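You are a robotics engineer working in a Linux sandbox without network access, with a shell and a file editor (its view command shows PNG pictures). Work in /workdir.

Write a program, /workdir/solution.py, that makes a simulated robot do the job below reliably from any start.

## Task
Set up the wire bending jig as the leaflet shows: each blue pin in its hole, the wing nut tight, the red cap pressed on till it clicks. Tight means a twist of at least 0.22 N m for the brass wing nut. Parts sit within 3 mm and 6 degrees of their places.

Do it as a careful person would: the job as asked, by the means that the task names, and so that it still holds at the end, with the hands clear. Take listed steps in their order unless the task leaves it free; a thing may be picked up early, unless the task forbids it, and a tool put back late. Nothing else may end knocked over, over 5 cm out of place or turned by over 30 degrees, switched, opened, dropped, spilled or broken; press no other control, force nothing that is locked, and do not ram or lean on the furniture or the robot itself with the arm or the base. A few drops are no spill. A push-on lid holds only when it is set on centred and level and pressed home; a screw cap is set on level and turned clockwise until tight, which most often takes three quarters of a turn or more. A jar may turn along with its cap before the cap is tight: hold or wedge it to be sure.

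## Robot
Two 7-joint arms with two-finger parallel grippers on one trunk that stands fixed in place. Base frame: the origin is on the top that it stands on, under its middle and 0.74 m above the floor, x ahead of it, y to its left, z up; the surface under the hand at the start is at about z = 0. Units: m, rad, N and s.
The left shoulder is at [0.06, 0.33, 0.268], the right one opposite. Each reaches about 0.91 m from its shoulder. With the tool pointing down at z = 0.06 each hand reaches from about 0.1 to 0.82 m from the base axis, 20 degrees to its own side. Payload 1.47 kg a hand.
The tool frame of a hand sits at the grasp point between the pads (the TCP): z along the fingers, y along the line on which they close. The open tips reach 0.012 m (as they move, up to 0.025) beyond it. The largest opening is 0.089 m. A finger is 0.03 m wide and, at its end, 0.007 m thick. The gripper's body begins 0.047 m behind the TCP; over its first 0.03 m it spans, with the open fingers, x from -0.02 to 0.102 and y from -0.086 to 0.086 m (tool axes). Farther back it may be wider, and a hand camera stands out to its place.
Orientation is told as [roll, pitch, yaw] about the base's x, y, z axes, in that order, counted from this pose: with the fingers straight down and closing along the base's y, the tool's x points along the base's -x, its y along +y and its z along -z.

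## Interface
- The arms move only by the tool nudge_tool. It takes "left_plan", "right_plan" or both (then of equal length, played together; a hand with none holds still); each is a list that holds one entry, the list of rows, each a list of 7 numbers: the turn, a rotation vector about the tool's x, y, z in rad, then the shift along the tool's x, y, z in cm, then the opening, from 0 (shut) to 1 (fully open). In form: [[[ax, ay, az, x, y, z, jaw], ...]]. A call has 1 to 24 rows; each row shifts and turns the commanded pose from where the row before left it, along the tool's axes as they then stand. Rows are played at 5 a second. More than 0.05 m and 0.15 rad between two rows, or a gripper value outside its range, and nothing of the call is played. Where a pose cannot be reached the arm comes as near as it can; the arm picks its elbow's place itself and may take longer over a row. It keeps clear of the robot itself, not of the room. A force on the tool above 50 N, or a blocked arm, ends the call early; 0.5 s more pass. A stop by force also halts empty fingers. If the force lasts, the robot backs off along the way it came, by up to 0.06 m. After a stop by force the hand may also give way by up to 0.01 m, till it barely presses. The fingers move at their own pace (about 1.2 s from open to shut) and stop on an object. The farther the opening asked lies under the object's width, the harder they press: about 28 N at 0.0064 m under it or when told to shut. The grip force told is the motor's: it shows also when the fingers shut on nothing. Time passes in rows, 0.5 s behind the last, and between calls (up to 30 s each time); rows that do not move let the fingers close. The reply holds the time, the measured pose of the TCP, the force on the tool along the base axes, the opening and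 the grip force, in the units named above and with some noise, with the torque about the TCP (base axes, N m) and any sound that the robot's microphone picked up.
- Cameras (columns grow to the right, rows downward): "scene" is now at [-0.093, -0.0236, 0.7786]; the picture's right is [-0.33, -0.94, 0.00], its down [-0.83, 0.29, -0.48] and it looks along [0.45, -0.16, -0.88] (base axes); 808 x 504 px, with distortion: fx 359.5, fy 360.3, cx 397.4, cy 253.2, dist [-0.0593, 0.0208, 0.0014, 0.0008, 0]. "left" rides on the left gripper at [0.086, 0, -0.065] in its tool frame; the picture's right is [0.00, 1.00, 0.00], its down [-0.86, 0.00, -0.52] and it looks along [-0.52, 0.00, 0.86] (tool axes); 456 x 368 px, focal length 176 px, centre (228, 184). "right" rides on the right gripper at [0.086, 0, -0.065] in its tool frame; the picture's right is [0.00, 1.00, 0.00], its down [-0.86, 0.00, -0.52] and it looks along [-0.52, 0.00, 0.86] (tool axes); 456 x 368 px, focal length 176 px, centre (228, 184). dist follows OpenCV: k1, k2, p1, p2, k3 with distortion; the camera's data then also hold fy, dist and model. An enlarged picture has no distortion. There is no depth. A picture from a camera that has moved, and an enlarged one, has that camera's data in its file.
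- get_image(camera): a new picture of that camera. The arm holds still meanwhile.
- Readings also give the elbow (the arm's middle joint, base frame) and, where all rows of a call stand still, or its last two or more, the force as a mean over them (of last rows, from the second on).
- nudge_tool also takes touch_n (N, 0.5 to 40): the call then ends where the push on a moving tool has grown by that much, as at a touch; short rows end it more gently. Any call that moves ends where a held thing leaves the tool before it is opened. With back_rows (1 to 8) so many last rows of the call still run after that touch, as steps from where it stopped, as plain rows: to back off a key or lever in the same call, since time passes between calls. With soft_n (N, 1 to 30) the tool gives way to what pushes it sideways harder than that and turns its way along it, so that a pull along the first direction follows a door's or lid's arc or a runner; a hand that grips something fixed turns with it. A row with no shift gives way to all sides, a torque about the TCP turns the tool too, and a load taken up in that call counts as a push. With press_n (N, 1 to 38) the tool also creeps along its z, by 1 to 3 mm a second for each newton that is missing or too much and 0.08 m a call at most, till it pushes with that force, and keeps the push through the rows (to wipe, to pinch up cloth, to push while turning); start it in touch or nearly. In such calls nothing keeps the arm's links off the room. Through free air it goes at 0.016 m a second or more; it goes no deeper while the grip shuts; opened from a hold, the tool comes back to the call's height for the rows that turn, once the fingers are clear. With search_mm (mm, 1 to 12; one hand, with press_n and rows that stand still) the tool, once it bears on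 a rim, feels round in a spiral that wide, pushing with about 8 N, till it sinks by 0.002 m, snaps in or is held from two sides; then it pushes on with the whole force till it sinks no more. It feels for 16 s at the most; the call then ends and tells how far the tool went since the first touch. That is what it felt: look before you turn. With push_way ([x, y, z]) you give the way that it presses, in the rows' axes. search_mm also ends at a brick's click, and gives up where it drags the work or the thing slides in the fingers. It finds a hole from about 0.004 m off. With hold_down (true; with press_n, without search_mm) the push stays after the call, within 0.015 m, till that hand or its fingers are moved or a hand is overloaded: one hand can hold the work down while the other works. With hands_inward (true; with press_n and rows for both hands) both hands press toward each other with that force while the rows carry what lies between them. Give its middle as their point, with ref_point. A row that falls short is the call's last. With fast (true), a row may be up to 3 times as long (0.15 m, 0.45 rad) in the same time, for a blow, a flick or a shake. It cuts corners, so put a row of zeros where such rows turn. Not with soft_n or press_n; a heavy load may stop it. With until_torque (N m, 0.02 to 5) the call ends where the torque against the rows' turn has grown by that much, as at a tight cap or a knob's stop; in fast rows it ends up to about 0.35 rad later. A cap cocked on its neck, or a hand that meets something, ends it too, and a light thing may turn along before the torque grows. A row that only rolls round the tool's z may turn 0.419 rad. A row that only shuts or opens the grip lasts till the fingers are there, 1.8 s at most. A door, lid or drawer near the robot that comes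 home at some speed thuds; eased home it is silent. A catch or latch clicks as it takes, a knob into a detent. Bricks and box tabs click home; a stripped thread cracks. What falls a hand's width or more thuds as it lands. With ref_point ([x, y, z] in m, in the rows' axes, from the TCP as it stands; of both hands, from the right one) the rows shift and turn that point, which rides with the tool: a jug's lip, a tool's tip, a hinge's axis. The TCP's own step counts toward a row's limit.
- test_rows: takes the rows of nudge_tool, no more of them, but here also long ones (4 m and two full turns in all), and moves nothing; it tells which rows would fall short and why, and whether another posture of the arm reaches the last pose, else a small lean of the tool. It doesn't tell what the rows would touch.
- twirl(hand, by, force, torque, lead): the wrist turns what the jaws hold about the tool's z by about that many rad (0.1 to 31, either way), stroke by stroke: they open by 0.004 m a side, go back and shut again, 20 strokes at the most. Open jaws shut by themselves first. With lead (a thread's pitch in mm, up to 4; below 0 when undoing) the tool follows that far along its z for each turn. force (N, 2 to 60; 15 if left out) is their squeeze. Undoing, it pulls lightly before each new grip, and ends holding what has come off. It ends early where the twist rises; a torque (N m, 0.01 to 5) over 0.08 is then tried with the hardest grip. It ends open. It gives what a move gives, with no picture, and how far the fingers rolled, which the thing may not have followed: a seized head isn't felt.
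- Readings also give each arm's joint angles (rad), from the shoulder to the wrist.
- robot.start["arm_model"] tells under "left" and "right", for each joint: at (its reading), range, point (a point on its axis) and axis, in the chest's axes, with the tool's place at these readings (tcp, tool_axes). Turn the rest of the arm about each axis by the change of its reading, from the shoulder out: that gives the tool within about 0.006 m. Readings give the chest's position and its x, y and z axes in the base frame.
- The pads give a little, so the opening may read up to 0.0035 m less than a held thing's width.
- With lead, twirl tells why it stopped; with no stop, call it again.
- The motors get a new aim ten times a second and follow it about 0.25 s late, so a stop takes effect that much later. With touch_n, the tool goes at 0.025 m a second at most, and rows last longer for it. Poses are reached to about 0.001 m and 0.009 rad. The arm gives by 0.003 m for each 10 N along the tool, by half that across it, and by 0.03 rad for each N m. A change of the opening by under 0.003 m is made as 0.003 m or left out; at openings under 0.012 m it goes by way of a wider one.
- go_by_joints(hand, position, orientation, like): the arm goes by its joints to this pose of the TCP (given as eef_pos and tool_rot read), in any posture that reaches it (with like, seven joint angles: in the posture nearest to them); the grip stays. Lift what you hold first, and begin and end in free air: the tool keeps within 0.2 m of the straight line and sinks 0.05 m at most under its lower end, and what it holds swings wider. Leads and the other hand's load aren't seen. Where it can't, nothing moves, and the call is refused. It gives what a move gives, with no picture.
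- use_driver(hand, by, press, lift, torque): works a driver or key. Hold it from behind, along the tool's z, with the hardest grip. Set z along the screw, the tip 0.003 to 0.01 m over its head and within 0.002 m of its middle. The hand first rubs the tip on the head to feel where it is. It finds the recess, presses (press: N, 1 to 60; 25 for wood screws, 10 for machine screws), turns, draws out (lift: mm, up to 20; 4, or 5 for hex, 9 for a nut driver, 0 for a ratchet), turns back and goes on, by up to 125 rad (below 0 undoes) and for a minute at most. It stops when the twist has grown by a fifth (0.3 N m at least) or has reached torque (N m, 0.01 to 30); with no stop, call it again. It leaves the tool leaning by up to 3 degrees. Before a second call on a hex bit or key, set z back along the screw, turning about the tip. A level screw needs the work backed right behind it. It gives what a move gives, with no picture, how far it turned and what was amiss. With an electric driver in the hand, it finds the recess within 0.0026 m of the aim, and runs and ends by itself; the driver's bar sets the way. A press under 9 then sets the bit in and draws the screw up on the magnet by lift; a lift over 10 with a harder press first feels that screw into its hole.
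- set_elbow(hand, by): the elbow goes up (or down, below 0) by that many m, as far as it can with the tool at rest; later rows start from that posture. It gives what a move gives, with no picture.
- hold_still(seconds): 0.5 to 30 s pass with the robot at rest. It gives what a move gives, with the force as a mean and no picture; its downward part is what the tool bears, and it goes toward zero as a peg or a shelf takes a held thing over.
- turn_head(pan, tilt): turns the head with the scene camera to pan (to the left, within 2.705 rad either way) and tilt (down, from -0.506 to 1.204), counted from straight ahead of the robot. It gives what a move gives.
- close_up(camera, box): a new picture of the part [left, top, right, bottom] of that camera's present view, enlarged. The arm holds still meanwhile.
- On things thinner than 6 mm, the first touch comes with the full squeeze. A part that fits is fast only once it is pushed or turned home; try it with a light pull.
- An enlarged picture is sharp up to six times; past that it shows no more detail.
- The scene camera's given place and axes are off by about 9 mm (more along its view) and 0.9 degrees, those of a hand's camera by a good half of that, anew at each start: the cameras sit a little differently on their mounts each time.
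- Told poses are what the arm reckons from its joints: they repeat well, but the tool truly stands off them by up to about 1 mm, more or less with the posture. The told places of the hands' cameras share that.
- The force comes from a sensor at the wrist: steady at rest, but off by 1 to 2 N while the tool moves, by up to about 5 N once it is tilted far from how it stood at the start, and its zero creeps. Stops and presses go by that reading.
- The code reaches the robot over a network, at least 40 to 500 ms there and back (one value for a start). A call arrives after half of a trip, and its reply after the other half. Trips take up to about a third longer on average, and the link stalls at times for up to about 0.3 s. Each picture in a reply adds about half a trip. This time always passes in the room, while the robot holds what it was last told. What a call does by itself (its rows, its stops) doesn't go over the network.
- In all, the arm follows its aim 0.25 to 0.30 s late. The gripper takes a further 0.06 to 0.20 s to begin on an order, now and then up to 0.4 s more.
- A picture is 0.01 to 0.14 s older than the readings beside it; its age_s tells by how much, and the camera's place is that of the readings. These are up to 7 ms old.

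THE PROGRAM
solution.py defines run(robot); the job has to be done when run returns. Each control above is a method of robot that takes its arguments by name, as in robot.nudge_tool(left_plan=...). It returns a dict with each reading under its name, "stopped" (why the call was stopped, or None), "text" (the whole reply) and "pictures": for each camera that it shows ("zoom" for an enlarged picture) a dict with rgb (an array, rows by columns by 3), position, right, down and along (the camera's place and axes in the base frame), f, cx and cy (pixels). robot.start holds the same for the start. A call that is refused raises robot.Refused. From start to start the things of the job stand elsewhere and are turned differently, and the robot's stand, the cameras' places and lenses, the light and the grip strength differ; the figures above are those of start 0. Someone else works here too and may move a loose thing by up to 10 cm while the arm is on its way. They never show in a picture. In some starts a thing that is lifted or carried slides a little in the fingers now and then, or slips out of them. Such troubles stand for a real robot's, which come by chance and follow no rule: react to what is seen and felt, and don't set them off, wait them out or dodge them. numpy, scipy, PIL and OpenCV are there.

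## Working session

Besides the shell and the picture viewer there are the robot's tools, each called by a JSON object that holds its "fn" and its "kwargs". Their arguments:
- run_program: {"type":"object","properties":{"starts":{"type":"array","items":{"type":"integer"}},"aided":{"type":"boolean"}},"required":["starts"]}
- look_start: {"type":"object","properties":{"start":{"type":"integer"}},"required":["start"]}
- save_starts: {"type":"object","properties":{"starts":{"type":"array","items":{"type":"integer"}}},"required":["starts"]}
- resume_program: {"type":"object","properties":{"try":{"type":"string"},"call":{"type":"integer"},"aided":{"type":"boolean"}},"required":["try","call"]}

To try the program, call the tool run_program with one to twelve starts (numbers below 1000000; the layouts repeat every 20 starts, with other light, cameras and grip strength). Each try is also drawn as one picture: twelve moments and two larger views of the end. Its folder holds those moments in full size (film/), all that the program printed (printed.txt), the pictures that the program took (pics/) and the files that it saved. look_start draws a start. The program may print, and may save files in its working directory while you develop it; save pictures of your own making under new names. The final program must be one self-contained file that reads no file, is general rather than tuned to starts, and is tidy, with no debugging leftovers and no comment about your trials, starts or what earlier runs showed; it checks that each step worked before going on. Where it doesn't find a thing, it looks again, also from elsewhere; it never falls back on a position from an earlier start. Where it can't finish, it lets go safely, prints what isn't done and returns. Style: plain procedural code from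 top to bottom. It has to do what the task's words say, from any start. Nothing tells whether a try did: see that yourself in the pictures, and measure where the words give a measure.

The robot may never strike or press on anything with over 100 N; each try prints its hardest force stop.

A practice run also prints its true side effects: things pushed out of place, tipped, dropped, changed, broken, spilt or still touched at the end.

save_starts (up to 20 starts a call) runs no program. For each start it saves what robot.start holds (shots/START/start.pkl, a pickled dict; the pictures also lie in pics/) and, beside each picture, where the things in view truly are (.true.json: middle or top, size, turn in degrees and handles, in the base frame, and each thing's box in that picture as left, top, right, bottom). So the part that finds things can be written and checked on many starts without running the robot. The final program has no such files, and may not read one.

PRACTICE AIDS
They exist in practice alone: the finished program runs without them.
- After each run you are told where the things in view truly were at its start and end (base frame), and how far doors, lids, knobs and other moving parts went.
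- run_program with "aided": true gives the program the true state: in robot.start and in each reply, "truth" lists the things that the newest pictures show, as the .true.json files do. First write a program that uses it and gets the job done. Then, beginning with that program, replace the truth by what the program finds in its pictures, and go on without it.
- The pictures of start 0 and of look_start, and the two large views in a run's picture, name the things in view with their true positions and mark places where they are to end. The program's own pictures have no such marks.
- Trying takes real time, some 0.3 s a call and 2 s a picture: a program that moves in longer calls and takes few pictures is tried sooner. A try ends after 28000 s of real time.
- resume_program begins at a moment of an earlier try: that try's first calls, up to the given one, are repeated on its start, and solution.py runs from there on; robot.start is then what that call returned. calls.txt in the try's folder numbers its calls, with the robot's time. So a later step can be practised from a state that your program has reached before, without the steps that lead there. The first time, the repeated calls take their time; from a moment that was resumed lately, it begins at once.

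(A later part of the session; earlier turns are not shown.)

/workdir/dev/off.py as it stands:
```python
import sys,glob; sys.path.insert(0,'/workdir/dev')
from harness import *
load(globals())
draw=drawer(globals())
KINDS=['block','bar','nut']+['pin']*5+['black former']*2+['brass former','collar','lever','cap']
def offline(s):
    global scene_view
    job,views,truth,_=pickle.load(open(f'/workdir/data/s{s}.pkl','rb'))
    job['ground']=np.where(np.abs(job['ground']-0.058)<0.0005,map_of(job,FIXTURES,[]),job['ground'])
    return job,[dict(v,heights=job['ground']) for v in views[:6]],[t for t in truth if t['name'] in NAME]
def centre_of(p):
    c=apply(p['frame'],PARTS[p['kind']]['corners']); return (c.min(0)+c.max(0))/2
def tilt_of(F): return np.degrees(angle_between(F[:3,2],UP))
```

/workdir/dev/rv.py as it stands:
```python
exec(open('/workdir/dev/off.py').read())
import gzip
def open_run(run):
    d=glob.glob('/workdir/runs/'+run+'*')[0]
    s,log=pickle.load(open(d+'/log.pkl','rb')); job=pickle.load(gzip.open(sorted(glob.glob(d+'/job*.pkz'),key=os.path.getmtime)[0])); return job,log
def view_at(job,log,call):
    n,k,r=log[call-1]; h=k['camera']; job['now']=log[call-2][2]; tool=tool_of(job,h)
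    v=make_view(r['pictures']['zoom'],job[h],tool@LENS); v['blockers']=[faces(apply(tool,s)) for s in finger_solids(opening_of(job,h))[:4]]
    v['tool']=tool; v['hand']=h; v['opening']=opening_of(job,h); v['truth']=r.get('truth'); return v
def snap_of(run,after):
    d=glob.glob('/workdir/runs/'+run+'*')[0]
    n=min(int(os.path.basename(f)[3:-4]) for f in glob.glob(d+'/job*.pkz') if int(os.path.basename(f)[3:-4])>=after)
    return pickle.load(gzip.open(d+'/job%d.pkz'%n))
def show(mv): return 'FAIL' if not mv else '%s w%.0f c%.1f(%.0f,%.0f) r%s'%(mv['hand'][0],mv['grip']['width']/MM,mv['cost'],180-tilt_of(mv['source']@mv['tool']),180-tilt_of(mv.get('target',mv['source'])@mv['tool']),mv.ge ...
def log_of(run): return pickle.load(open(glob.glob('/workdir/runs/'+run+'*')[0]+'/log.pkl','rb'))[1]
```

```bash
cd /workdir && cat > dev/srch2.py <<'E'
exec(open('/workdir/dev/rv.py').read())
import glob,re
for pre in sys.argv[1:]:
  for d in sorted(glob.glob('/workdir/runs/%s_start*'%pre)):
    name=d.split('/')[-1]
    try: log=log_of(name)
    except Exception as e: continue
    steps=[]
    for l in open(d+'/out.txt'):
        m=re.match(r'#(\d+) STEP (.*?) (True|False)',l)
        if m: steps.append((int(m[1]),m[2]))
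    for i,(n,k,r) in enumerate(log):
        if isinstance(r,str) or 'search_mm' not in k: continue
        h='left' if 'left_plan' in k else 'right'
        p=log[i-1][2]
        step=next((b for a,b in steps if a>i),'?')
        print(name[:3]+name[9:],i+1,step[:12].ljust(12),'lean%3.0f'%np.degrees(np.arccos(k['push_way'][2])),'z%5.1f'%(p[h+'_eef_pos'][2]*1000),'d',((np.array(r[h+'_eef_pos'])-p[h+'_eef_pos'])*1000).round(1),'dt%.1f'%(r['t']-p['t']),'F',np.round(r[h+'_contact_force']).astype(int),(r['stopped'] or '').split('): ')[-1][:28])
E
python dev/srch2.py 033 035 036 038 | grep -v "wing nut" ; python - <<'E'
exec(open('/workdir/dev/rv.py').read())
log=log_of('038_start162')
for i in (150,151): print(log[i][2]['text'][-900:]); print('---'); print([l for l in log[i][2]['text'].split('\n') if 'left' in l][:6])
E
```

```text
035104 433 pin in row 4 lean 38 z 81.7 d [  0.7   1.  -16.3] dt15.4 F [0 0 0] it sank and bears again, or 
035104 617 lever        lean  1 z 87.6 d [ -0.1   0.  -18.3] dt3.5 F [-1 -1 -2] it sank and bears again, or 
035105 84 yellow stop  lean  1 z 75.3 d [-1.  -0.6 -9.9] dt18.1 F [-2  0  9] 
035105 638 lever        lean  1 z 84.9 d [ -1.6  -0.1 -19.6] dt3.7 F [ 0  0 -2] it sank and bears again, or 
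035107 488 pin in row 4 lean  8 z 79.6 d [ -1.3   0.3 -14. ] dt8.7 F [ 0 -1  0] it sank and bears again, or 
035107 641 lever        lean  0 z 77.0 d [ 0.2  0.  -7.5] dt3.4 F [ 0  0 -2] it sank and bears again, or 
035109 124 green clamp  lean 29 z 74.5 d [-0.6  0.7 -8.7] dt3.3 F [0 1 1] it sank and bears again, or 
035109 325 pin in row 1 lean  2 z 79.9 d [ -0.8   0.8 -14.5] dt10.0 F [ 0 -1  1] it sank and bears again, or 
035109 354 pin in row 2 lean  1 z 78.5 d [ -1.9   0.5 -14.4] dt9.7 F [0 0 2] it sank and bears again, or 
035109 617 white collar lean  0 z 93.1 d [ -0.7  -1.1 -28.7] dt4.9 F [0 0 1] it sank and bears again, or 
035113 449 pin in row 3 lean 15 z 80.3 d [ -0.2   1.6 -15.2] dt18.0 F [2 1 7] 
035113 691 lever        lean  0 z 77.0 d [-0.3 -0.1 -7. ] dt4.8 F [ 1  1 -2] it sank and bears again, or 
035117 140 green clamp  lean 30 z 77.3 d [-0.5  0.5 -8.6] dt2.9 F [0 1 2] it sank and bears again, or 
035118 114 green clamp  lean 30 z 75.6 d [-1.4  1.1 -7.5] dt8.1 F [0 0 1] it sank and bears again, or 
035119 341 pin in row 1 lean  1 z 79.8 d [ -0.6   0.3 -14.7] dt2.7 F [-1  0  1] it sank and bears again, or 
035121 493 pin in row 2 lean  1 z 78.6 d [ -1.6   0.  -15.1] dt9.8 F [1 0 0] it sank and bears again, or 
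035121 581 pin in row 3 lean  7 z 80.5 d [ -0.3  -0.8 -15.1] dt3.3 F [0 0 1] it sank and bears again, or 
035121 618 pin in row 4 lean 42 z 74.3 d [ 0.7  0.9 -7.7] dt3.1 F [0 0 0] it sank and bears again, or 
035121 796 lever        lean  0 z 75.5 d [-0.3  0.3 -6.4] dt8.6 F [ 0  0 -2] it sank and bears again, or 
035123 422 pin in row 3 lean  0 z 78.6 d [ -0.3   0.8 -14.5] dt11.9 F [0 0 0] it sank and bears again, or 
035123 657 lever        lean  1 z 79.8 d [ -0.6  -0.2 -10.3] dt4.0 F [ 0  0 -2] it sank and bears again, or 
035134 370 pin in row 1 lean  2 z 79.5 d [ -0.8   0.2 -14.6] dt3.5 F [0 0 0] it sank and bears again, or 
035134 441 pin in row 2 lean  1 z 80.0 d [ -1.    0.3 -15.2] dt3.4 F [0 0 1] it sank and bears again, or 
035134 470 pin in row 3 lean  1 z 78.8 d [ -1.1   0.6 -14.3] dt7.8 F [0 1 0] it sank and bears again, or 
036140 653 lever        lean  0 z 86.6 d [ -1.1   0.2 -20. ] dt3.3 F [-1  0 -2] it sank and bears again, or 
036141 159 green clamp  lean 37 z 82.0 d [ -2.4   0.8 -18.4] dt12.9 F [0 0 1] it sank and bears again, or 
036141 518 pin in row 2 lean  2 z 93.5 d [-0.8  0.1 -3.9] dt17.2 F [2 0 7] 
036141 529 pin in row 2 lean  5 z 89.2 d [ 7.4  1.6 -5.8] dt17.3 F [-2 -2  7] 
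036141 670 pin in row 3 lean  7 z 79.7 d [ -0.8  -0.9 -14.4] dt3.2 F [ 0 -1  2] it sank and bears again, or 
036141 890 lever        lean  1 z 75.0 d [ 0.  -0.8 -5.5] dt6.9 F [ 1  1 -2] it sank and bears again, or 
036143 445 pin in row 2 lean  1 z 78.7 d [ -1.3  -0.1 -14.4] dt9.4 F [0 0 0] it sank and bears again, or 
036143 681 lever        lean  1 z 88.2 d [  0.4  -0.5 -18.5] dt3.9 F [ 2  0 -2] it sank and bears again, or 
036144 86 yellow stop  lean 23 z 80.1 d [ -1.3   0.1 -10.9] dt17.9 F [4 4 6] 
036145 726 lever        lean  1 z 78.7 d [ 0.1 -0.2 -9.5] dt3.2 F [ 1  0 -1] it sank and bears again, or 
036147 576 white collar lean  0 z 93.6 d [ -0.6  -0.9 -29.3] dt9.7 F [ 0 -1  0] it sank and bears again, or 
036147 603 lever        lean  1 z 89.4 d [ -0.8  -0.5 -19.4] dt3.4 F [ 0 -1 -2] it sank and bears again, or 
036148 151 green clamp  lean 30 z 77.5 d [-0.2  0.1 -9.1] dt17.7 F [1 2 8] 
036148 386 pin in row 2 lean  2 z 78.8 d [ -0.9   0.6 -14.7] dt3.4 F [0 0 1] it sank and bears again, or 
036148 687 lever        lean  1 z 76.7 d [-0.2  0.  -7.3] dt2.9 F [ 0  0 -2] it sank and bears again, or 
036149 124 green clamp  lean 31 z 76.2 d [-0.8  0.8 -8.6] dt2.8 F [0 0 0] it sank and bears again, or 
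036149 666 lever        lean  0 z 74.9 d [-0.9  0.1 -6.3] dt8.9 F [ 0  0 -2] it sank and bears again, or 
036150 344 pin in row 1 lean  2 z 79.2 d [ -1.1  -0.1 -14.8] dt18.5 F [ 0 -1  8] 
036150 510 pin in row 4 lean  1 z 79.3 d [ -1.2   1.  -15.3] dt3.4 F [0 0 0] it sank and bears again, or 
036150 638 white collar lean  0 z 93.1 d [ -0.3  -0.2 -29.3] dt4.0 F [0 0 1] it sank and bears again, or 
036150 665 lever        lean  1 z 87.6 d [  0.   -0.2 -18.1] dt3.2 F [ 1  1 -2] it sank and bears again, or 
038162 152 green clamp  lean 37 z 85.7 d [  1.    2.4 -21.7] dt6.3 F [1 0 0] the force on the tool passed
038162 462 pin in row 4 lean  1 z 78.9 d [  1.3   0.2 -14.7] dt10.9 F [-1  1  0] it sank and bears again, or 
038164 576 pin in row 4 lean  8 z 80.2 d [ -0.8   1.6 -14.5] dt8.4 F [1 0 1] it sank and bears again, or 
038164 762 lever        lean  1 z 79.2 d [ -0.7  -0.5 -10.2] dt3.9 F [1 1 0] it sank and bears again, or 
contact_force: [-0.2, -0.2, -1.2]
left_wrist_torque: [0.01, -0.03, 0.04]
left_opening: 0.0519
left_gripper_force: 24.7
left_joint angles: [0.916, -0.29, 0.243, 2.887, -1.148, 0.567, -0.965]
left_elbow: [0.0291, 0.35, 0.563]
right_eef_pos: [-0.0086, -0.8548, 0.2228]
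right_tool_rot: [-0.082, -0.049, 1.435]
right_contact_force: [0.2, -0.7, 0.5]
right_wrist_torque: [0.11, 0.06, 0.01]
right_opening: 0.0887
right_gripper_force: 0.2
right_joint angles: [0.988, -0.267, -2.67, 1.745, -0.04, 1.204, 0.031]
right_elbow: [0.0131, -0.4451, 0.5381]
left joints allow a turn about the tool's z of: [2.094, -4.363]
chest position: [0.0001, -0.0001, 0.2679]
chest axes: [[1.0, 0.0, 0.0], [0.0, 1.0, 0.0], [0.0, 0.0, 1.0]]
head pan, tilt: [0.0, 1.072]
stopped in row 10 (left hand): the force on the tool changed by as much as was asked; the commanded pose now lies on the row's line, as far along as the tool got
---
['left_eef_pos: [0.2571, 0.0747, 0.0857]', 'left_tool_rot: [-0.003, -0.64, 0.01]', 'left_contact_force: [-0.2, -0.2, -1.2]', 'left_wrist_torque: [0.01, -0.03, 0.04]', 'left_opening: 0.0519', 'left_gripper_force: 24.7']
.86, -0.206, 0.264, 2.89, -1.407, 0.524, -0.77]
left_elbow: [0.0427, 0.329, 0.5649]
right_eef_pos: [-0.0086, -0.8548, 0.2228]
right_tool_rot: [-0.082, -0.049, 1.435]
right_contact_force: [0.0, -0.7, 0.4]
right_mean force: [0.21, -0.72, 0.3]
right_wrist_torque: [0.12, 0.02, 0.01]
right_opening: 0.0887
right_gripper_force: 0.0
right_joint angles: [0.988, -0.267, -2.67, 1.745, -0.04, 1.204, 0.031]
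right_elbow: [0.0131, -0.4451, 0.5381]
left joints allow a turn about the tool's z of: [2.269, -3.84]
the left tool went since the first touch: [-0.0002, 0.0021, -0.0086]
chest position: [0.0001, -0.0001, 0.2679]
chest axes: [[1.0, 0.0, 0.0], [0.0, 1.0, 0.0], [0.0, 0.0, 1.0]]
head pan, tilt: [0.0, 1.072]
stops so far: 1, the hardest at 50 N
stopped in row 3 (left hand): the force on the tool passed its limit at 50 N (the readings are from after the stop); the commanded pose is now the measured one
---
['left_eef_pos: [0.2581, 0.0771, 0.064]', 'left_tool_rot: [-0.017, -0.663, -0.035]', 'left_contact_force: [1.0, -0.4, -0.5]', 'left_mean force: [1.63, 1.18, 4.98]', 'left_wrist_torque: [-0.03, -0.04, 0.06]', 'left_opening: 0.0519']
```

{"fn": "run_program", "kwargs": {"starts": [163,165,166,168,170,172,174,176,182,184,185,194]}}

```text
start 163: the program ran to its end; ended at 1280 s after 727 calls; force stops 0; side effects: none; picture: runs/039_start163/film.png
truly, at the start (base frame, m): blue forming pin middle [0.522, 0.415, 0.02], turned -70.0 degrees; blue forming pin middle [0.536, 0.461, 0.006], turned 89.0 degrees; blue forming pin middle [0.512, 0.333, 0.034], turned 107.0 degrees; blue forming pin middle [0.49, -0.062, 0.034], turned 102.0 degrees; blue forming pin middle [0.523, 0.157, 0.02], turned 47.0 degrees; large black former middle [0.256, 0.134, 0.022], turned 128.0 degrees; large black former middle [0.285, 0.389, 0.022], turned 50.0 degrees; small brass former middle [0.281, 0.228, 0.022], turned 162.0 degrees; yellow stop block middle [0.204, 0.409, 0.019], turned -180.0 degrees; green clamp bar middle [0.198, -0.227, 0.014], turned 161.0 degrees; white pivot collar middle [0.24, -0.118, 0.019], turned 105.0 degrees; bending lever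 middle [0.45, -0.245, 0.028], turned 0.0 degrees; brass wing nut middle [0.289, -0.252, 0.022], turned 17.0 degrees; red pivot cap middle [0.197, -0.089, 0.008], turned -85.0 degrees; drilled jig plate middle [0.385, 0.03, 0.041], turned -90.0 degrees; bending jig work board middle [0.365, 0.03, 0.014], turned -90.0 degrees
truly, at the end (base frame, m): blue forming pin middle [0.385, 0.0, 0.04], turned 91.0 degrees; blue forming pin middle [0.355, 0.03, 0.04], turned -14.0 degrees; blue forming pin middle [0.415, 0.09, 0.04], turned -90.0 degrees; blue forming pin middle [0.445, 0.06, 0.04], turned -13.0 degrees; blue forming pin middle [0.415, 0.03, 0.04], turned -5.0 degrees; large black former middle [0.356, 0.03, 0.044], turned -12.0 degrees; large black former middle [0.416, 0.03, 0.044], turned 39.0 degrees; small brass former middle [0.385, -0.001, 0.044], turned 87.0 degrees; yellow stop block middle [0.4, 0.12, 0.039], turned -90.0 degrees; green clamp bar middle [0.325, 0.076, 0.037], turned -90.0 degrees; white pivot collar middle [0.435, -0.05, 0.041], turned 38.0 degrees; bending lever middle [0.36, -0.05, 0.052], turned -90.0 degrees; brass wing nut middle [0.325, 0.09, 0.059], turned -13.0 degrees; red pivot cap middle [0.435, -0.05, 0.066], turned -59.0 degrees
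The left hand has lost the block.
The wing nut is down and resists a twist of 0.3 N m.
The left hand has lost the black former.
The cap has clicked on.
The jig is set up as the leaflet shows.

start 165: the program ran to its end; ended at 1540 s after 783 calls; force stops 0; side effects: none; picture: runs/039_start165/film.png
truly, at the start (base frame, m): blue forming pin middle [0.493, 0.28, 0.034], turned -169.0 degrees; blue forming pin middle [0.522, 0.211, 0.02], turned 72.0 degrees; blue forming pin middle [0.413, 0.284, 0.034], turned 164.0 degrees; blue forming pin middle [0.496, 0.12, 0.034], turned -13.0 degrees; blue forming pin middle [0.449, 0.066, 0.034], turned 139.0 degrees; large black former middle [0.317, 0.236, 0.022], turned -113.0 degrees; large black former middle [0.286, 0.33, 0.022], turned -133.0 degrees; small brass former middle [0.285, 0.151, 0.022], turned 112.0 degrees; yellow stop block middle [0.24, -0.012, 0.029], turned -61.0 degrees; green clamp bar middle [0.297, -0.326, 0.024], turned 46.0 degrees; white pivot collar middle [0.259, -0.205, 0.019], turned -113.0 degrees; bending lever middle [0.45, -0.345, 0.028], turned 0.0 degrees; brass wing nut middle [0.194, -0.383, 0.008], turned 63.0 degrees; red pivot cap middle [0.171, -0.206, 0.008], turned -40.0 degrees; drilled jig plate middle [0.385, -0.07, 0.041], turned -90.0 degrees; bending jig leaflet middle [0.647, -0.158, 0.133], turned -89.0 degrees
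truly, at the end (base frame, m): blue forming pin middle [0.385, -0.1, 0.04], turned -69.0 degrees; blue forming pin middle [0.355, -0.07, 0.04], turned 28.0 degrees; blue forming pin middle [0.415, -0.07, 0.04], turned -65.0 degrees; blue forming pin middle [0.445, -0.04, 0.04], turned 124.0 degrees; blue forming pin middle [0.415, -0.01, 0.04], turned -49.0 degrees; large black former middle [0.415, -0.07, 0.044], turned -159.0 degrees; large black former middle [0.356, -0.07, 0.044], turned 170.0 degrees; small brass former middle [0.385, -0.099, 0.044], turned -140.0 degrees; yellow stop block middle [0.4, 0.02, 0.039], turned -90.0 degrees; green clamp bar middle [0.325, -0.024, 0.037], turned -90.0 degrees; white pivot collar middle [0.435, -0.15, 0.041], turned -121.0 degrees; bending lever middle [0.36, -0.149, 0.052], turned -90.0 degrees; brass wing nut middle [0.325, -0.01, 0.059], turned 59.0 degrees; red pivot cap middle [0.435, -0.15, 0.066], turned -91.0 degrees
The wing nut is down and resists a twist of 0.3 N m.
The left hand has lost the black former.
The left hand has lost the brass former.
The cap has clicked on.
The jig is set up as the leaflet shows.

start 166: the program ran to its end; ended at 1130 s after 640 calls; force stops 0; side effects: none; picture: runs/039_start166/film.png
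truly, at the start (base frame, m): blue forming pin middle [0.514, 0.316, 0.034], turned 175.0 degrees; blue forming pin middle [0.482, 0.373, 0.034], turned 49.0 degrees; blue forming pin middle [0.377, 0.367, 0.034], turned 28.0 degrees; blue forming pin middle [0.481, 0.128, 0.034], turned -57.0 degrees; blue forming pin middle [0.422, 0.184, 0.034], turned -109.0 degrees; large black former middle [0.256, 0.327, 0.022], turned -164.0 degrees; large black former middle [0.216, 0.035, 0.022], turned 140.0 degrees; small brass former middle [0.327, 0.204, 0.022], turned 89.0 degrees; yellow stop block middle [0.216, 0.121, 0.029], turned -167.0 degrees; green clamp bar middle [0.167, -0.318, 0.008], turned -58.0 degrees; white pivot collar middle [0.344, -0.373, 0.019], turned -146.0 degrees; bending lever middle [0.45, -0.295, 0.028], turned 0.0 degrees; brass wing nut middle [0.172, -0.259, 0.008], turned 0.0 degrees; red pivot cap middle [0.257, -0.125, 0.022], turned 163.0 degrees; drilled jig plate middle [0.385, -0.02, 0.041], turned -90.0 degrees; bending jig work board middle [0.365, -0.02, 0.014], turned -90.0 degrees
truly, at the end (base frame, m): blue forming pin middle [0.355, -0.02, 0.04], turned 134.0 degrees; blue forming pin middle [0.445, 0.01, 0.04], turned 68.0 degrees; blue forming pin middle [0.415, -0.02, 0.04], turned 153.0 degrees; blue forming pin middle [0.415, 0.04, 0.04], turned -18.0 degrees; blue forming pin middle [0.385, -0.05, 0.04], turned -53.0 degrees; large black former middle [0.415, -0.019, 0.044], turned -125.0 degrees; large black former middle [0.356, -0.02, 0.044], turned 59.0 degrees; small brass former middle [0.385, -0.05, 0.044], turned 26.0 degrees; yellow stop block middle [0.4, 0.07, 0.039], turned -90.0 degrees; green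 clamp bar middle [0.325, 0.026, 0.037], turned -90.0 degrees; white pivot collar middle [0.435, -0.1, 0.041], turned 4.0 degrees; bending lever middle [0.36, -0.1, 0.052], turned -90.0 degrees; brass wing nut middle [0.325, 0.04, 0.059], turned -15.0 degrees; red pivot cap middle [0.435, -0.1, 0.066], turned -96.0 degrees
The wing nut is down and resists a twist of 0.3 N m.
The cap has clicked on.
The jig is set up as the leaflet shows.

start 168: the program ran to its end; ended at 1649 s after 775 calls; force stops 0; side effects: none; picture: runs/039_start168/film.png
truly, at the start (base frame, m): blue forming pin middle [0.5, 0.407, 0.034], turned 93.0 degrees; blue forming pin middle [0.535, 0.335, 0.006], turned 90.0 degrees; blue forming pin middle [0.511, 0.307, 0.034], turned -84.0 degrees; blue forming pin middle [0.522, 0.04, 0.02], turned -171.0 degrees; blue forming pin middle [0.535, 0.164, 0.013], turned 58.0 degrees; large black former middle [0.221, 0.075, 0.022], turned 157.0 degrees; large black former middle [0.245, 0.177, 0.022], turned 139.0 degrees; small brass former middle [0.369, 0.401, 0.022], turned 58.0 degrees; yellow stop block middle [0.191, 0.367, 0.009], turned -19.0 degrees; green clamp bar middle [0.183, -0.285, 0.008], turned 30.0 degrees; white pivot collar middle [0.352, -0.212, 0.019], turned 20.0 degrees; bending lever middle [0.45, -0.245, 0.028], turned 0.0 degrees; brass wing nut middle [0.183, -0.204, 0.008], turned -43.0 degrees; red pivot cap middle [0.316, -0.253, 0.022], turned -172.0 degrees; drilled jig plate middle [0.385, 0.03, 0.041], turned -90.0 degrees; bending jig work board middle [0.365, 0.03, 0.014], turned -90.0 degrees
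truly, at the end (base frame, m): blue forming pin middle [0.445, 0.06, 0.04], turned 166.0 degrees; blue forming pin middle [0.355, 0.03, 0.04], turned 52.0 degrees; blue forming pin middle [0.415, 0.09, 0.04], turned 78.0 degrees; blue forming pin middle [0.415, 0.03, 0.04], turned 16.0 degrees; blue forming pin middle [0.385, 0.0, 0.04], turned 116.0 degrees; large black former middle [0.356, 0.03, 0.044], turned 52.0 degrees; large black former middle [0.415, 0.03, 0.044], turned -7.0 degrees; small brass former middle [0.385, 0.0, 0.044], turned 115.0 degrees; yellow stop block middle [0.4, 0.12, 0.039], turned 90.0 degrees; green clamp bar middle [0.325, 0.076, 0.037], turned -90.0 degrees; white pivot collar middle [0.435, -0.05, 0.041], turned -52.0 degrees; bending lever middle [0.36, -0.05, 0.052], turned -90.0 degrees; brass wing nut middle [0.325, 0.09, 0.059], turned -12.0 degrees; red pivot cap middle [0.435, -0.05, 0.066], turned -56.0 degrees
The wing nut is down and resists a twist of 0.3 N m.
The cap has clicked on.
The jig is set up as the leaflet shows.

start 170: the program ran to its end; ended at 1263 s after 725 calls; force stops 0; side effects: none; picture: runs/039_start170/film.png
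truly, at the start (base frame, m): blue forming pin middle [0.376, 0.363, 0.034], turned 27.0 degrees; blue forming pin middle [0.493, 0.271, 0.034], turned -16.0 degrees; blue forming pin middle [0.468, 0.482, 0.006], turned -177.0 degrees; blue forming pin middle [0.494, 0.176, 0.034], turned -40.0 degrees; blue forming pin middle [0.495, 0.223, 0.034], turned 38.0 degrees; large black former middle [0.256, 0.373, 0.022], turned -40.0 degrees; large black former middle [0.317, 0.389, 0.022], turned -75.0 degrees; small brass former middle [0.194, 0.156, 0.008], turned -21.0 degrees; yellow stop block middle [0.352, 0.2, 0.029], turned -80.0 degrees; green clamp bar middle [0.174, -0.223, 0.008], turned -92.0 degrees; white pivot collar middle [0.271, -0.09, 0.019], turned 124.0 degrees; bending lever middle [0.45, -0.245, 0.028], turned 0.0 degrees; brass wing nut middle [0.287, -0.261, 0.022], turned -80.0 degrees; red pivot cap middle [0.317, -0.11, 0.022], turned -46.0 degrees; bending jig leaflet middle [0.639, 0.012, 0.133], turned -92.0 degrees; drilled jig plate middle [0.385, 0.03, 0.041], turned -90.0 degrees
truly, at the end (base frame, m): blue forming pin middle [0.415, 0.03, 0.04], turned -116.0 degrees; blue forming pin middle [0.445, 0.06, 0.04], turned 72.0 degrees; blue forming pin middle [0.385, 0.0, 0.04], turned 35.0 degrees; blue forming pin middle [0.415, 0.09, 0.04], turned 131.0 degrees; blue forming pin middle [0.355, 0.03, 0.04], turned 4.0 degrees; large black former middle [0.355, 0.03, 0.044], turned -100.0 degrees; large black former middle [0.416, 0.03, 0.044], turned 104.0 degrees; small brass former middle [0.385, 0.0, 0.044], turned 58.0 degrees; yellow stop block middle [0.4, 0.12, 0.039], turned -90.0 degrees; green clamp bar middle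 [0.325, 0.076, 0.037], turned -90.0 degrees; white pivot collar middle [0.435, -0.05, 0.041], turned -41.0 degrees; bending lever middle [0.36, -0.05, 0.052], turned -90.0 degrees; brass wing nut middle [0.325, 0.09, 0.059], turned 161.0 degrees; red pivot cap middle [0.435, -0.05, 0.066], turned -92.0 degrees
The wing nut is down and resists a twist of 0.3 N m.
The left hand has lost the pin.
The left hand has lost the pin.
The right hand has lost the brass former.
The cap has clicked on.
The jig is set up as the leaflet shows.

start 172: the program ran to its end; ended at 1221 s after 637 calls; force stops 0; side effects: none; picture: runs/039_start172/film.png
truly, at the start (base frame, m): blue forming pin middle [0.511, 0.305, 0.034], turned -4.0 degrees; blue forming pin middle [0.476, 0.313, 0.034], turned 31.0 degrees; blue forming pin middle [0.375, 0.391, 0.034], turned -139.0 degrees; blue forming pin middle [0.462, 0.159, 0.034], turned 99.0 degrees; blue forming pin middle [0.495, 0.201, 0.034], turned 178.0 degrees; large black former middle [0.281, 0.381, 0.022], turned 116.0 degrees; large black former middle [0.331, 0.188, 0.022], turned -140.0 degrees; small brass former middle [0.202, 0.088, 0.008], turned -78.0 degrees; yellow stop block middle [0.309, 0.247, 0.029], turned 25.0 degrees; green clamp bar middle [0.245, -0.311, 0.022], turned 125.0 degrees; white pivot collar middle [0.322, -0.155, 0.019], turned 95.0 degrees; bending lever middle [0.45, -0.245, 0.028], turned 0.0 degrees; brass wing nut middle [0.202, -0.176, 0.01], turned 159.0 degrees; red pivot cap middle [0.234, -0.114, 0.022], turned -45.0 degrees; drilled jig plate middle [0.385, 0.03, 0.041], turned -90.0 degrees; bending jig work board middle [0.365, 0.03, 0.014],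 turned -90.0 degrees
truly, at the end (base frame, m): blue forming pin middle [0.385, 0.0, 0.04], turned 109.0 degrees; blue forming pin middle [0.415, 0.03, 0.04], turned 163.0 degrees; blue forming pin middle [0.355, 0.03, 0.04], turned 167.0 degrees; blue forming pin middle [0.445, 0.06, 0.04], turned 31.0 degrees; blue forming pin middle [0.415, 0.09, 0.04], turned 7.0 degrees; large black former middle [0.356, 0.03, 0.044], turned 59.0 degrees; large black former middle [0.415, 0.03, 0.044], turned -111.0 degrees; small brass former middle [0.385, 0.0, 0.044], turned -75.0 degrees; yellow stop block middle [0.4, 0.12, 0.039], turned 90.0 degrees; green clamp bar middle [0.325, 0.076, 0.037], turned -90.0 degrees; white pivot collar middle [0.435, -0.05, 0.041], turned -132.0 degrees; bending lever middle [0.36, -0.05, 0.052], turned -90.0 degrees; brass wing nut middle [0.325, 0.09, 0.059], turned -11.0 degrees; red pivot cap middle [0.435, -0.05, 0.066], turned -117.0 degrees
The wing nut is down and resists a twist of 0.3 N m.
The cap has clicked on.
The jig is set up as the leaflet shows.

start 174: the program ran to its end; ended at 1358 s after 725 calls; force stops 0; side effects: none; picture: runs/039_start174/film.png
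truly, at the start (base frame, m): blue forming pin middle [0.343, 0.276, 0.034], turned 84.0 degrees; blue forming pin middle [0.369, 0.377, 0.034], turned -80.0 degrees; blue forming pin middle [0.29, 0.536, 0.014], turned -46.0 degrees; blue forming pin middle [0.455, 0.241, 0.034], turned -84.0 degrees; blue forming pin middle [0.399, -0.054, 0.034], turned 88.0 degrees; large black former middle [0.152, 0.378, 0.015], turned -75.0 degrees; large black former middle [0.224, 0.213, 0.022], turned -170.0 degrees; small brass former middle [0.208, 0.081, 0.022], turned 180.0 degrees; yellow stop block middle [0.274, 0.344, 0.029], turned 79.0 degrees; green clamp bar middle [0.12, -0.129, 0.008], turned 17.0 degrees; white pivot collar middle [0.329, -0.215, 0.019], turned 104.0 degrees; bending lever middle [0.4, -0.195, 0.028], turned 0.0 degrees; brass wing nut middle [0.157, -0.22, 0.01], turned 67.0 degrees; red pivot cap middle [0.242, -0.083, 0.022], turned -88.0 degrees; drilled jig plate middle [0.335, 0.08, 0.041], turned -90.0 degrees; bending jig leaflet middle [0.584, 0.08, 0.133], turned -89.0 degrees
truly, at the end (base frame, m): blue forming pin middle [0.395, 0.11, 0.04], turned 136.0 degrees; blue forming pin middle [0.335, 0.05, 0.04], turned -85.0 degrees; blue forming pin middle [0.305, 0.08, 0.04], turned 63.0 degrees; blue forming pin middle [0.365, 0.14, 0.04], turned 134.0 degrees; blue forming pin middle [0.365, 0.08, 0.04], turned 113.0 degrees; large black former middle [0.305, 0.08, 0.044], turned 4.0 degrees; large black former middle [0.365, 0.081, 0.044], turned 171.0 degrees; small brass former middle [0.335, 0.05, 0.044], turned -132.0 degrees; yellow stop block middle [0.35, 0.17, 0.039], turned 90.0 degrees; green clamp bar middle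 [0.275, 0.126, 0.037], turned -90.0 degrees; white pivot collar middle [0.385, 0.0, 0.041], turned 104.0 degrees; bending lever middle [0.31, 0.0, 0.052], turned -90.0 degrees; brass wing nut middle [0.275, 0.14, 0.059], turned 177.0 degrees; red pivot cap middle [0.385, 0.0, 0.066], turned 136.0 degrees; orange work t-shirt middle [0.299, 0.658, 0.038], its own corners (two of the hem, then the upper outer ends) [[0.306, 0.776, 0.007], [0.315, 0.64, 0.001], [0.197, 0.757, 0.005], [0.37, 0.737, 0.001]], the middle of its top edge [0.287, 0.531, 0.007], 13% lying open
The wing nut is down and resists a twist of 0.3 N m.
The cap has clicked on.
The jig is set up as the leaflet shows.

start 176: the program ran to its end; ended at 1330 s after 637 calls; force stops 0; side effects: none; picture: runs/039_start176/film.png
truly, at the start (base frame, m): blue forming pin middle [0.39, 0.154, 0.034], turned 14.0 degrees; blue forming pin middle [0.489, 0.264, 0.034], turned -21.0 degrees; blue forming pin middle [0.491, 0.378, 0.034], turned -43.0 degrees; blue forming pin middle [0.401, 0.187, 0.034], turned -112.0 degrees; blue forming pin middle [0.409, 0.111, 0.034], turned 138.0 degrees; large black former middle [0.222, 0.074, 0.022], turned 78.0 degrees; large black former middle [0.235, 0.148, 0.022], turned -90.0 degrees; small brass former middle [0.325, 0.147, 0.022], turned 169.0 degrees; yellow stop block middle [0.307, 0.35, 0.029], turned -151.0 degrees; green clamp bar middle [0.276, -0.333, 0.022], turned -50.0 degrees; white pivot collar middle [0.393, -0.398, 0.019], turned -152.0 degrees; bending lever middle [0.45, -0.295, 0.028], turned 0.0 degrees; brass wing nut middle [0.172, -0.282, 0.008], turned 64.0 degrees; red pivot cap middle [0.351,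 -0.285, 0.022], turned 83.0 degrees; bending jig leaflet middle [0.645, 0.048, 0.133], turned -88.0 degrees; drilled jig plate middle [0.385, -0.02, 0.041], turned -90.0 degrees
truly, at the end (base frame, m): blue forming pin middle [0.415, 0.04, 0.04], turned 9.0 degrees; blue forming pin middle [0.385, -0.05, 0.04], turned 89.0 degrees; blue forming pin middle [0.355, -0.02, 0.04], turned -93.0 degrees; blue forming pin middle [0.415, -0.02, 0.04], turned -132.0 degrees; blue forming pin middle [0.445, 0.01, 0.04], turned -170.0 degrees; large black former middle [0.356, -0.021, 0.044], turned -44.0 degrees; large black former middle [0.416, -0.02, 0.044], turned -146.0 degrees; small brass former middle [0.385, -0.05, 0.044], turned -140.0 degrees; yellow stop block middle [0.401, 0.07, 0.039], turned 90.0 degrees; green clamp bar middle [0.325, 0.026, 0.037], turned -90.0 degrees; white pivot collar middle [0.435, -0.1, 0.041], turned 39.0 degrees; bending lever middle [0.36, -0.1, 0.052], turned -90.0 degrees; brass wing nut middle [0.325, 0.04, 0.059], turned 165.0 degrees; red pivot cap middle [0.435, -0.1, 0.066], turned -162.0 degrees
The wing nut is down and resists a twist of 0.3 N m.
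The left hand has lost the black former.
The cap has clicked on.
The jig is set up as the leaflet shows.

start 182: the program ran to its end; ended at 1285 s after 708 calls; force stops 0; side effects: none; picture: runs/039_start182/film.png
truly, at the start (base frame, m): blue forming pin middle [0.471, 0.283, 0.02], turned -167.0 degrees; blue forming pin middle [0.45, 0.421, 0.034], turned -37.0 degrees; blue forming pin middle [0.332, 0.445, 0.034], turned -156.0 degrees; blue forming pin middle [0.36, 0.174, 0.034], turned -115.0 degrees; blue forming pin middle [0.464, 0.019, 0.034], turned 56.0 degrees; large black former middle [0.312, 0.203, 0.022], turned -119.0 degrees; large black former middle [0.202, 0.182, 0.022], turned -70.0 degrees; small brass former middle [0.193, 0.235, 0.022], turned 73.0 degrees; yellow stop block middle [0.12, 0.231, 0.015], turned 60.0 degrees; green clamp bar middle [0.182, -0.217, 0.024], turned 102.0 degrees; white pivot collar middle [0.168, -0.11, 0.019], turned 174.0 degrees; bending lever middle [0.4, -0.245, 0.028], turned 0.0 degrees; brass wing nut middle [0.14, -0.191, 0.008], turned 179.0 degrees; red pivot cap middle [0.276, -0.36, 0.022], turned 173.0 degrees; drilled jig plate middle [0.335, 0.03, 0.041], turned -90.0 degrees; bending jig leaflet middle [0.595, 0.03, 0.133], turned -90.0 degrees
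truly, at the end (base frame, m): blue forming pin middle [0.305, 0.03, 0.04], turned 146.0 degrees; blue forming pin middle [0.365, 0.03, 0.04], turned 169.0 degrees; blue forming pin middle [0.335, 0.0, 0.04], turned -29.0 degrees; blue forming pin middle [0.395, 0.06, 0.04], turned 76.0 degrees; blue forming pin middle [0.365, 0.09, 0.04], turned 142.0 degrees; large black former middle [0.366, 0.03, 0.044], turned 45.0 degrees; large black former middle [0.305, 0.03, 0.044], turned -133.0 degrees; small brass former middle [0.335, 0.0, 0.044], turned 176.0 degrees; yellow stop block middle [0.35, 0.12, 0.039], turned 90.0 degrees; green clamp bar middle [0.275, 0.076, 0.037], turned -90.0 degrees; white pivot collar middle [0.385, -0.05, 0.041], turned 170.0 degrees; bending lever middle [0.309, -0.05, 0.052], turned -90.0 degrees; brass wing nut middle [0.275, 0.09, 0.059], turned -5.0 degrees; red pivot cap middle [0.385, -0.05, 0.066], turned -134.0 degrees; orange work t-shirt middle [0.304, 0.608, 0.04], its own corners (two of the hem, then the upper outer ends) [[0.307, 0.726, 0.007], [0.315, 0.59, 0.001], [0.197, 0.707, 0.005], [0.37, 0.687, 0.001]], the middle of its top edge [0.284, 0.479, 0.01], 13% lying open
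The wing nut is down and resists a twist of 0.3 N m.
The cap has clicked on.
The jig is set up as the leaflet shows.

start 184: the program ran to its end; ended at 1289 s after 703 calls; force stops 0; side effects: none; picture: runs/039_start184/film.png
truly, at the start (base frame, m): blue forming pin middle [0.492, 0.295, 0.034], turned -110.0 degrees; blue forming pin middle [0.505, 0.36, 0.034], turned -56.0 degrees; blue forming pin middle [0.484, 0.397, 0.034], turned 134.0 degrees; blue forming pin middle [0.536, 0.162, 0.017], turned -163.0 degrees; blue forming pin middle [0.484, 0.143, 0.034], turned -2.0 degrees; large black former middle [0.179, 0.201, 0.008], turned 93.0 degrees; large black former middle [0.199, 0.351, 0.015], turned -87.0 degrees; small brass former middle [0.182, 0.007, 0.008], turned 43.0 degrees; yellow stop block middle [0.226, 0.289, 0.029], turned 119.0 degrees; green clamp bar middle [0.258, -0.29, 0.022], turned 29.0 degrees; white pivot collar middle [0.319, -0.318, 0.019], turned -39.0 degrees; bending lever middle [0.45, -0.245, 0.028], turned 0.0 degrees; brass wing nut middle [0.206, -0.209, 0.011], turned 135.0 degrees; red pivot cap middle [0.193, -0.149, 0.008], turned -54.0 degrees; bending jig leaflet middle [0.638, 0.155, 0.133], turned -89.0 degrees; drilled jig plate middle [0.385, 0.03, 0.041], turned -90.0 degrees
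truly, at the end (base frame, m): blue forming pin middle [0.385, 0.0, 0.04], turned 13.0 degrees; blue forming pin middle [0.415, 0.09, 0.04], turned -80.0 degrees; blue forming pin middle [0.445, 0.06, 0.04], turned -136.0 degrees; blue forming pin middle [0.355, 0.03, 0.04], turned -108.0 degrees; blue forming pin middle [0.415, 0.03, 0.04], turned 105.0 degrees; large black former middle [0.415, 0.031, 0.044], turned -84.0 degrees; large black former middle [0.355, 0.03, 0.044], turned 150.0 degrees; small brass former middle [0.386, 0.0, 0.044], turned 142.0 degrees; yellow stop block middle [0.4, 0.12, 0.039], turned 90.0 degrees; green clamp bar middle [0.325, 0.076, 0.037], turned -90.0 degrees; white pivot collar middle [0.435, -0.05, 0.041], turned -25.0 degrees; bending lever middle [0.359, -0.05, 0.052], turned -90.0 degrees; brass wing nut middle [0.325, 0.09, 0.059], turned -12.0 degrees; red pivot cap middle [0.435, -0.05, 0.066], turned -103.0 degrees
The wing nut is down and resists a twist of 0.3 N m.
The cap has clicked on.
The jig is set up as the leaflet shows.

start 185: the program ran to its end; ended at 1447 s after 726 calls; force stops 0; side effects: none; picture: runs/039_start185/film.png
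truly, at the start (base frame, m): blue forming pin middle [0.493, 0.28, 0.034], turned -169.0 degrees; blue forming pin middle [0.522, 0.211, 0.02], turned 72.0 degrees; blue forming pin middle [0.413, 0.284, 0.034], turned 164.0 degrees; blue forming pin middle [0.496, 0.12, 0.034], turned -13.0 degrees; blue forming pin middle [0.449, 0.066, 0.034], turned 139.0 degrees; large black former middle [0.317, 0.236, 0.022], turned -113.0 degrees; large black former middle [0.286, 0.33, 0.022], turned -133.0 degrees; small brass former middle [0.285, 0.151, 0.022], turned 112.0 degrees; yellow stop block middle [0.24, -0.012, 0.029], turned -61.0 degrees; green clamp bar middle [0.297, -0.326, 0.024], turned 46.0 degrees; white pivot collar middle [0.259, -0.205, 0.019], turned -113.0 degrees; bending lever middle [0.45, -0.345, 0.028], turned 0.0 degrees; brass wing nut middle [0.194, -0.383, 0.008], turned 63.0 degrees; red pivot cap middle [0.171, -0.206, 0.008], turned -40.0 degrees; drilled jig plate middle [0.385, -0.07, 0.041], turned -90.0 degrees; bending jig work board middle [0.365, -0.07, 0.014], turned -90.0 degrees
truly, at the end (base frame, m): blue forming pin middle [0.415, -0.07, 0.04], turned -12.0 degrees; blue forming pin middle [0.355, -0.07, 0.04], turned 35.0 degrees; blue forming pin middle [0.415, -0.01, 0.04], turned 109.0 degrees; blue forming pin middle [0.385, -0.1, 0.04], turned -41.0 degrees; blue forming pin middle [0.445, -0.04, 0.04], turned 133.0 degrees; large black former middle [0.355, -0.07, 0.044], turned -79.0 degrees; large black former middle [0.415, -0.07, 0.044], turned 151.0 degrees; small brass former middle [0.385, -0.1, 0.044], turned 65.0 degrees; yellow stop block middle [0.4, 0.021, 0.039], turned 90.0 degrees; green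 clamp bar middle [0.325, -0.023, 0.037], turned -90.0 degrees; white pivot collar middle [0.435, -0.15, 0.041], turned -122.0 degrees; bending lever middle [0.359, -0.15, 0.052], turned -90.0 degrees; brass wing nut middle [0.325, -0.01, 0.059], turned 161.0 degrees; red pivot cap middle [0.435, -0.15, 0.066], turned -15.0 degrees
The wing nut is down and resists a twist of 0.3 N m.
The cap has clicked on.
The jig is set up as the leaflet shows.

start 194: the program ran to its end; ended at 2417 s after 896 calls; force stops 0; side effects: none; picture: runs/039_start194/film.png
truly, at the start (base frame, m): blue forming pin middle [0.343, 0.276, 0.034], turned 84.0 degrees; blue forming pin middle [0.369, 0.377, 0.034], turned -80.0 degrees; blue forming pin middle [0.29, 0.536, 0.014], turned -46.0 degrees; blue forming pin middle [0.455, 0.241, 0.034], turned -84.0 degrees; blue forming pin middle [0.399, -0.054, 0.034], turned 88.0 degrees; large black former middle [0.152, 0.378, 0.015], turned -75.0 degrees; large black former middle [0.224, 0.213, 0.022], turned -170.0 degrees; small brass former middle [0.208, 0.081, 0.022], turned 180.0 degrees; yellow stop block middle [0.274, 0.344, 0.029], turned 79.0 degrees; green clamp bar middle [0.12, -0.129, 0.008], turned 17.0 degrees; white pivot collar middle [0.329, -0.215, 0.019], turned 104.0 degrees; bending lever middle [0.4, -0.195, 0.028], turned 0.0 degrees; brass wing nut middle [0.157, -0.22, 0.01], turned 67.0 degrees; red pivot cap middle [0.242, -0.083, 0.022], turned -88.0 degrees; drilled jig plate middle [0.335, 0.08, 0.041], turned -90.0 degrees; bending jig leaflet middle [0.584, 0.08, 0.133], turned -89.0 degrees
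truly, at the end (base frame, m): blue forming pin middle [0.395, 0.11, 0.04], turned 80.0 degrees; blue forming pin middle [0.365, 0.08, 0.04], turned -12.0 degrees; blue forming pin middle [0.305, 0.08, 0.04], turned 61.0 degrees; blue forming pin middle [0.335, 0.05, 0.04], turned -110.0 degrees; blue forming pin middle [0.365, 0.14, 0.04], turned 91.0 degrees; large black former middle [0.135, 0.368, 0.008], turned -91.0 degrees; large black former middle [0.365, 0.08, 0.044], turned -22.0 degrees; small brass former middle [0.335, 0.05, 0.044], turned -13.0 degrees; yellow stop block middle [0.35, 0.17, 0.039], turned 90.0 degrees; green clamp bar middle [0.275, 0.126, 0.037], turned -89.0 degrees; white pivot collar middle [0.329, -0.215, 0.019], turned 104.0 degrees; bending lever middle [0.4, -0.195, 0.028], turned 0.0 degrees; brass wing nut middle [0.275, 0.14, 0.059], turned -2.0 degrees; red pivot cap middle [0.242, -0.083, 0.022], turned -88.0 degrees; orange work t-shirt middle [0.287, 0.664, 0.036], its own corners (two of the hem, then the upper outer ends) [[0.306, 0.776, 0.007], [0.313, 0.639, 0.002], [0.193, 0.759, 0.002], [0.37, 0.737, 0.001]], the middle of its top edge [0.284, 0.529, 0.008], 13% lying open
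The left hand has lost the nut.
The wing nut is down and resists a twist of 0.3 N m.
The left hand has lost the black former.
The left hand has lost the black former.
Not done: near black former; white collar; lever; red cap
```

```bash
cd /workdir && ls runs/039_start194/pics | wc -l && ls runs/039_start194/pics | tail -130 | tr '\n' ' ' | cut -c1-2500; echo; awk 'NR>560{printf "%s:%d:%s ", $1,$2,substr($4,1,2)}' runs/039_start194/calls.txt
```

```text
466
765_zoom.json 765_zoom.png 768_zoom.json 768_zoom.png 771_zoom.json 771_zoom.png 774_zoom.json 774_zoom.png 777_zoom.json 777_zoom.png 781_zoom.json 781_zoom.png 784_zoom.json 784_zoom.png 787_zoom.json 787_zoom.png 790_zoom.json 790_zoom.png 793_zoom.json 793_zoom.png 796_zoom.json 796_zoom.png 799_zoom.json 799_zoom.png 802_zoom.json 802_zoom.png 806_zoom.json 806_zoom.png 809_zoom.json 809_zoom.png 812_zoom.json 812_zoom.png 815_zoom.json 815_zoom.png 818_zoom.json 818_zoom.png 821_zoom.json 821_zoom.png 824_zoom.json 824_zoom.png 827_zoom.json 827_zoom.png 830_zoom.json 830_zoom.png 834_zoom.json 834_zoom.png 837_zoom.json 837_zoom.png 840_zoom.json 840_zoom.png 843_zoom.json 843_zoom.png 846_zoom.json 846_zoom.png 849_zoom.json 849_zoom.png 852_zoom.json 852_zoom.png 855_zoom.json 855_zoom.png 858_zoom.json 858_zoom.png 862_zoom.json 862_zoom.png 865_zoom.json 865_zoom.png 868_zoom.json 868_zoom.png 871_zoom.json 871_zoom.png 874_zoom.json 874_zoom.png 877_zoom.json 877_zoom.png 880_zoom.json 880_zoom.png 883_zoom.json 883_zoom.png 886_zoom.json 886_zoom.png 889_zoom.json 889_zoom.png 893_zoom.json 893_zoom.png 896_zoom.json 896_zoom.png 899_zoom.json 899_zoom.png 902_zoom.json 902_zoom.png 905_zoom.json 905_zoom.png 908_zoom.json 908_zoom.png 911_zoom.json 911_zoom.png 914_zoom.json 914_zoom.png 917_zoom.json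 917_zoom.png 920_zoom.json 920_zoom.png 924_zoom.json 924_zoom.png 927_zoom.json 927_zoom.png 930_zoom.json 930_zoom.png 933_zoom.json 933_zoom.png 936_zoom.json 936_zoom.png 939_zoom.json 939_zoom.png 942_zoom.json 942_zoom.png 945_zoom.json 945_zoom.png 948_zoom.json 948_zoom.png 951_zoom.json 951_zoom.png 955_zoom.json 955_zoom.png 958_zoom.json 958_zoom.png 961_zoom.json 961_zoom.png 964_zoom.json 964_zoom.png 

561:1265:ho 562:1265:cl 563:1270:go 564:1271:ho 565:1272:cl 566:1274:ho 567:1274:cl 568:1276:nu 569:1280:nu 570:1282:nu 571:1284:nu 572:1287:nu 573:1288:ho 574:1289:cl 575:1292:go 576:1294:ho 577:1294:cl 578:1299:go 579:1300:ho 580:1301:cl 581:1312:nu 582:1318:go 583:1321:nu 584:1322:nu 585:1324:nu 586:1328:go 587:1331:nu 588:1332:ho 589:1333:cl 590:1337:go 591:1339:ho 592:1339:cl 593:1345:go 594:1346:ho 595:1347:cl 596:1351:go 597:1353:ho 598:1353:cl 599:1362:go 600:1364:ho 601:1364:cl 602:1367:nu 603:1368:nu 604:1371:nu 605:1373:nu 606:1376:nu 607:1378:nu 608:1384:go 609:1384:cl 610:1385:cl 611:1386:cl 612:1386:cl 613:1387:cl 614:1388:cl 615:1395:go 616:1398:go 617:1400:nu 618:1402:ho 619:1402:cl 620:1407:go 621:1408:ho 622:1409:cl 623:1422:nu 624:1425:go 625:1428:nu 626:1434:nu 627:1435:nu 628:1437:nu 629:1440:go 630:1443:nu 631:1445:ho 632:1445:cl 633:1448:go 634:1450:ho 635:1450:cl 636:1456:go 637:1458:ho 638:1458:cl 639:1463:go 640:1465:ho 641:1465:cl 642:1474:go 643:1475:ho 644:1476:cl 645:1480:go 646:1481:ho 647:1482:cl 648:1487:go 649:1488:cl 650:1489:cl 651:1489:cl 652:1490:cl 653:1491:cl 654:1491:cl 655:1500:go 656:1502:ho 657:1502:cl 658:1507:go 659:1508:ho 660:1509:cl 661:1523:go 662:1528:go 663:1529:ho 664:1530:cl 665:1533:nu 666:1534:nu 667:1537:nu 668:1538:nu 669:1541:nu 670:1543:nu 671:1549:go 672:1549:cl 673:1550:cl 674:1551:cl 675:1551:cl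 676:1552:cl 677:1553:cl 678:1562:go 679:1564:nu 680:1566:ho 681:1566:cl 682:1571:go 683:1572:ho 684:1573:cl 685:1588:go 686:1590:ho 687:1590:cl 688:1595:go 689:1597:ho 690:1597:cl 691:1613:go 692:1614:ho 693:1615:cl 694:1619:go 695:1621:ho 696:1621:cl 697:1636:go 698:1638:ho 699:1638:cl 700:1643:go 701:1644:ho 702:1645:cl 703:1660:go 704:1662:ho 705:1662:cl 706:1667:go 707:1668:ho 708:1669:cl 709:1685:go 710:1686:ho 711:1687:cl 712:1691:go 713:1692:ho 714:1693:cl 715:1708:go 716:1709:ho 717:1710:cl 718:1714:go 719:1716:ho 720:1716:cl 721:1732:go 722:1733:ho 723:1734:cl 724:1738:go 725:1740:ho 726:1740:cl 727:1755:go 728:1757:ho 729:1757:cl 730:1762:go 731:1764:ho 732:1764:cl 733:1779:go 734:1780:ho 735:1781:cl 736:1785:go 737:1786:ho 738:1787:cl 739:1803:go 740:1804:ho 741:1805:cl 742:1809:go 743:1811:ho 744:1811:cl 745:1826:go 746:1827:ho 747:1828:cl 748:1832:go 749:1833:ho 750:1834:cl 751:1850:go 752:1851:ho 753:1852:cl 754:1856:go 755:1858:ho 756:1858:cl 757:1871:go 758:1872:ho 759:1873:cl 760:1877:go 761:1879:ho 762:1879:cl 763:1893:go 764:1895:ho 765:1895:cl 766:1900:go 767:1901:ho 768:1902:cl 769:1916:go 770:1918:ho 771:1918:cl 772:1923:go 773:1924:ho 774:1925:cl 775:1940:go 776:1941:ho 777:1942:cl 778:1946:go 779:1948:ho 780:1948:cl 781:1964:go 782:1965:ho 783:1965:cl 784:1970:go 785:1971:ho 786:1972:cl 787:1987:go 788:1988:ho 789:1988:cl 790:1993:go 791:1994:ho 792:1995:cl 793:2010:go 794:2012:ho 795:2012:cl 796:2017:go 797:2018:ho 798:2019:cl 799:2034:go 800:2035:ho 801:2036:cl 802:2040:go 803:2042:ho 804:2042:cl 805:2058:go 806:2060:ho 807:2060:cl 808:2064:go 809:2066:ho 810:2067:cl 811:2082:go 812:2084:ho 813:2084:cl 814:2089:go 815:2090:ho 816:2091:cl 817:2106:go 818:2107:ho 819:2108:cl 820:2112:go 821:2114:ho 822:2114:cl 823:2130:go 824:2131:ho 825:2132:cl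 826:2136:go 827:2138:ho 828:2138:cl 829:2154:go 830:2155:ho 831:2156:cl 832:2160:go 833:2162:ho 834:2162:cl 835:2178:go 836:2180:ho 837:2181:cl 838:2185:go 839:2186:ho 840:2187:cl 841:2202:go 842:2204:ho 843:2204:cl 844:2208:go 845:2210:ho 846:2210:cl 847:2227:go 848:2228:ho 849:2229:cl 850:2233:go 851:2234:ho 852:2235:cl 853:2251:go 854:2253:ho 855:2253:cl 856:2258:go 857:2259:ho 858:2260:cl 859:2275:go 860:2276:ho 861:2277:cl 862:2281:go 863:2283:ho 864:2283:cl 865:2299:go 866:2301:ho 867:2301:cl 868:2305:go 869:2307:ho 870:2307:cl 871:2322:go 872:2324:ho 873:2324:cl 874:2329:go 875:2330:ho 876:2331:cl 877:2345:go 878:2346:ho 879:2347:cl 880:2351:go 881:2353:ho 882:2353:cl 883:2368:go 884:2370:ho 885:2370:cl 886:2375:go 887:2376:ho 888:2377:cl 889:2392:go 890:2393:ho 891:2394:cl 892:2398:go 893:2400:ho 894:2400:cl 895:2416:go 
```

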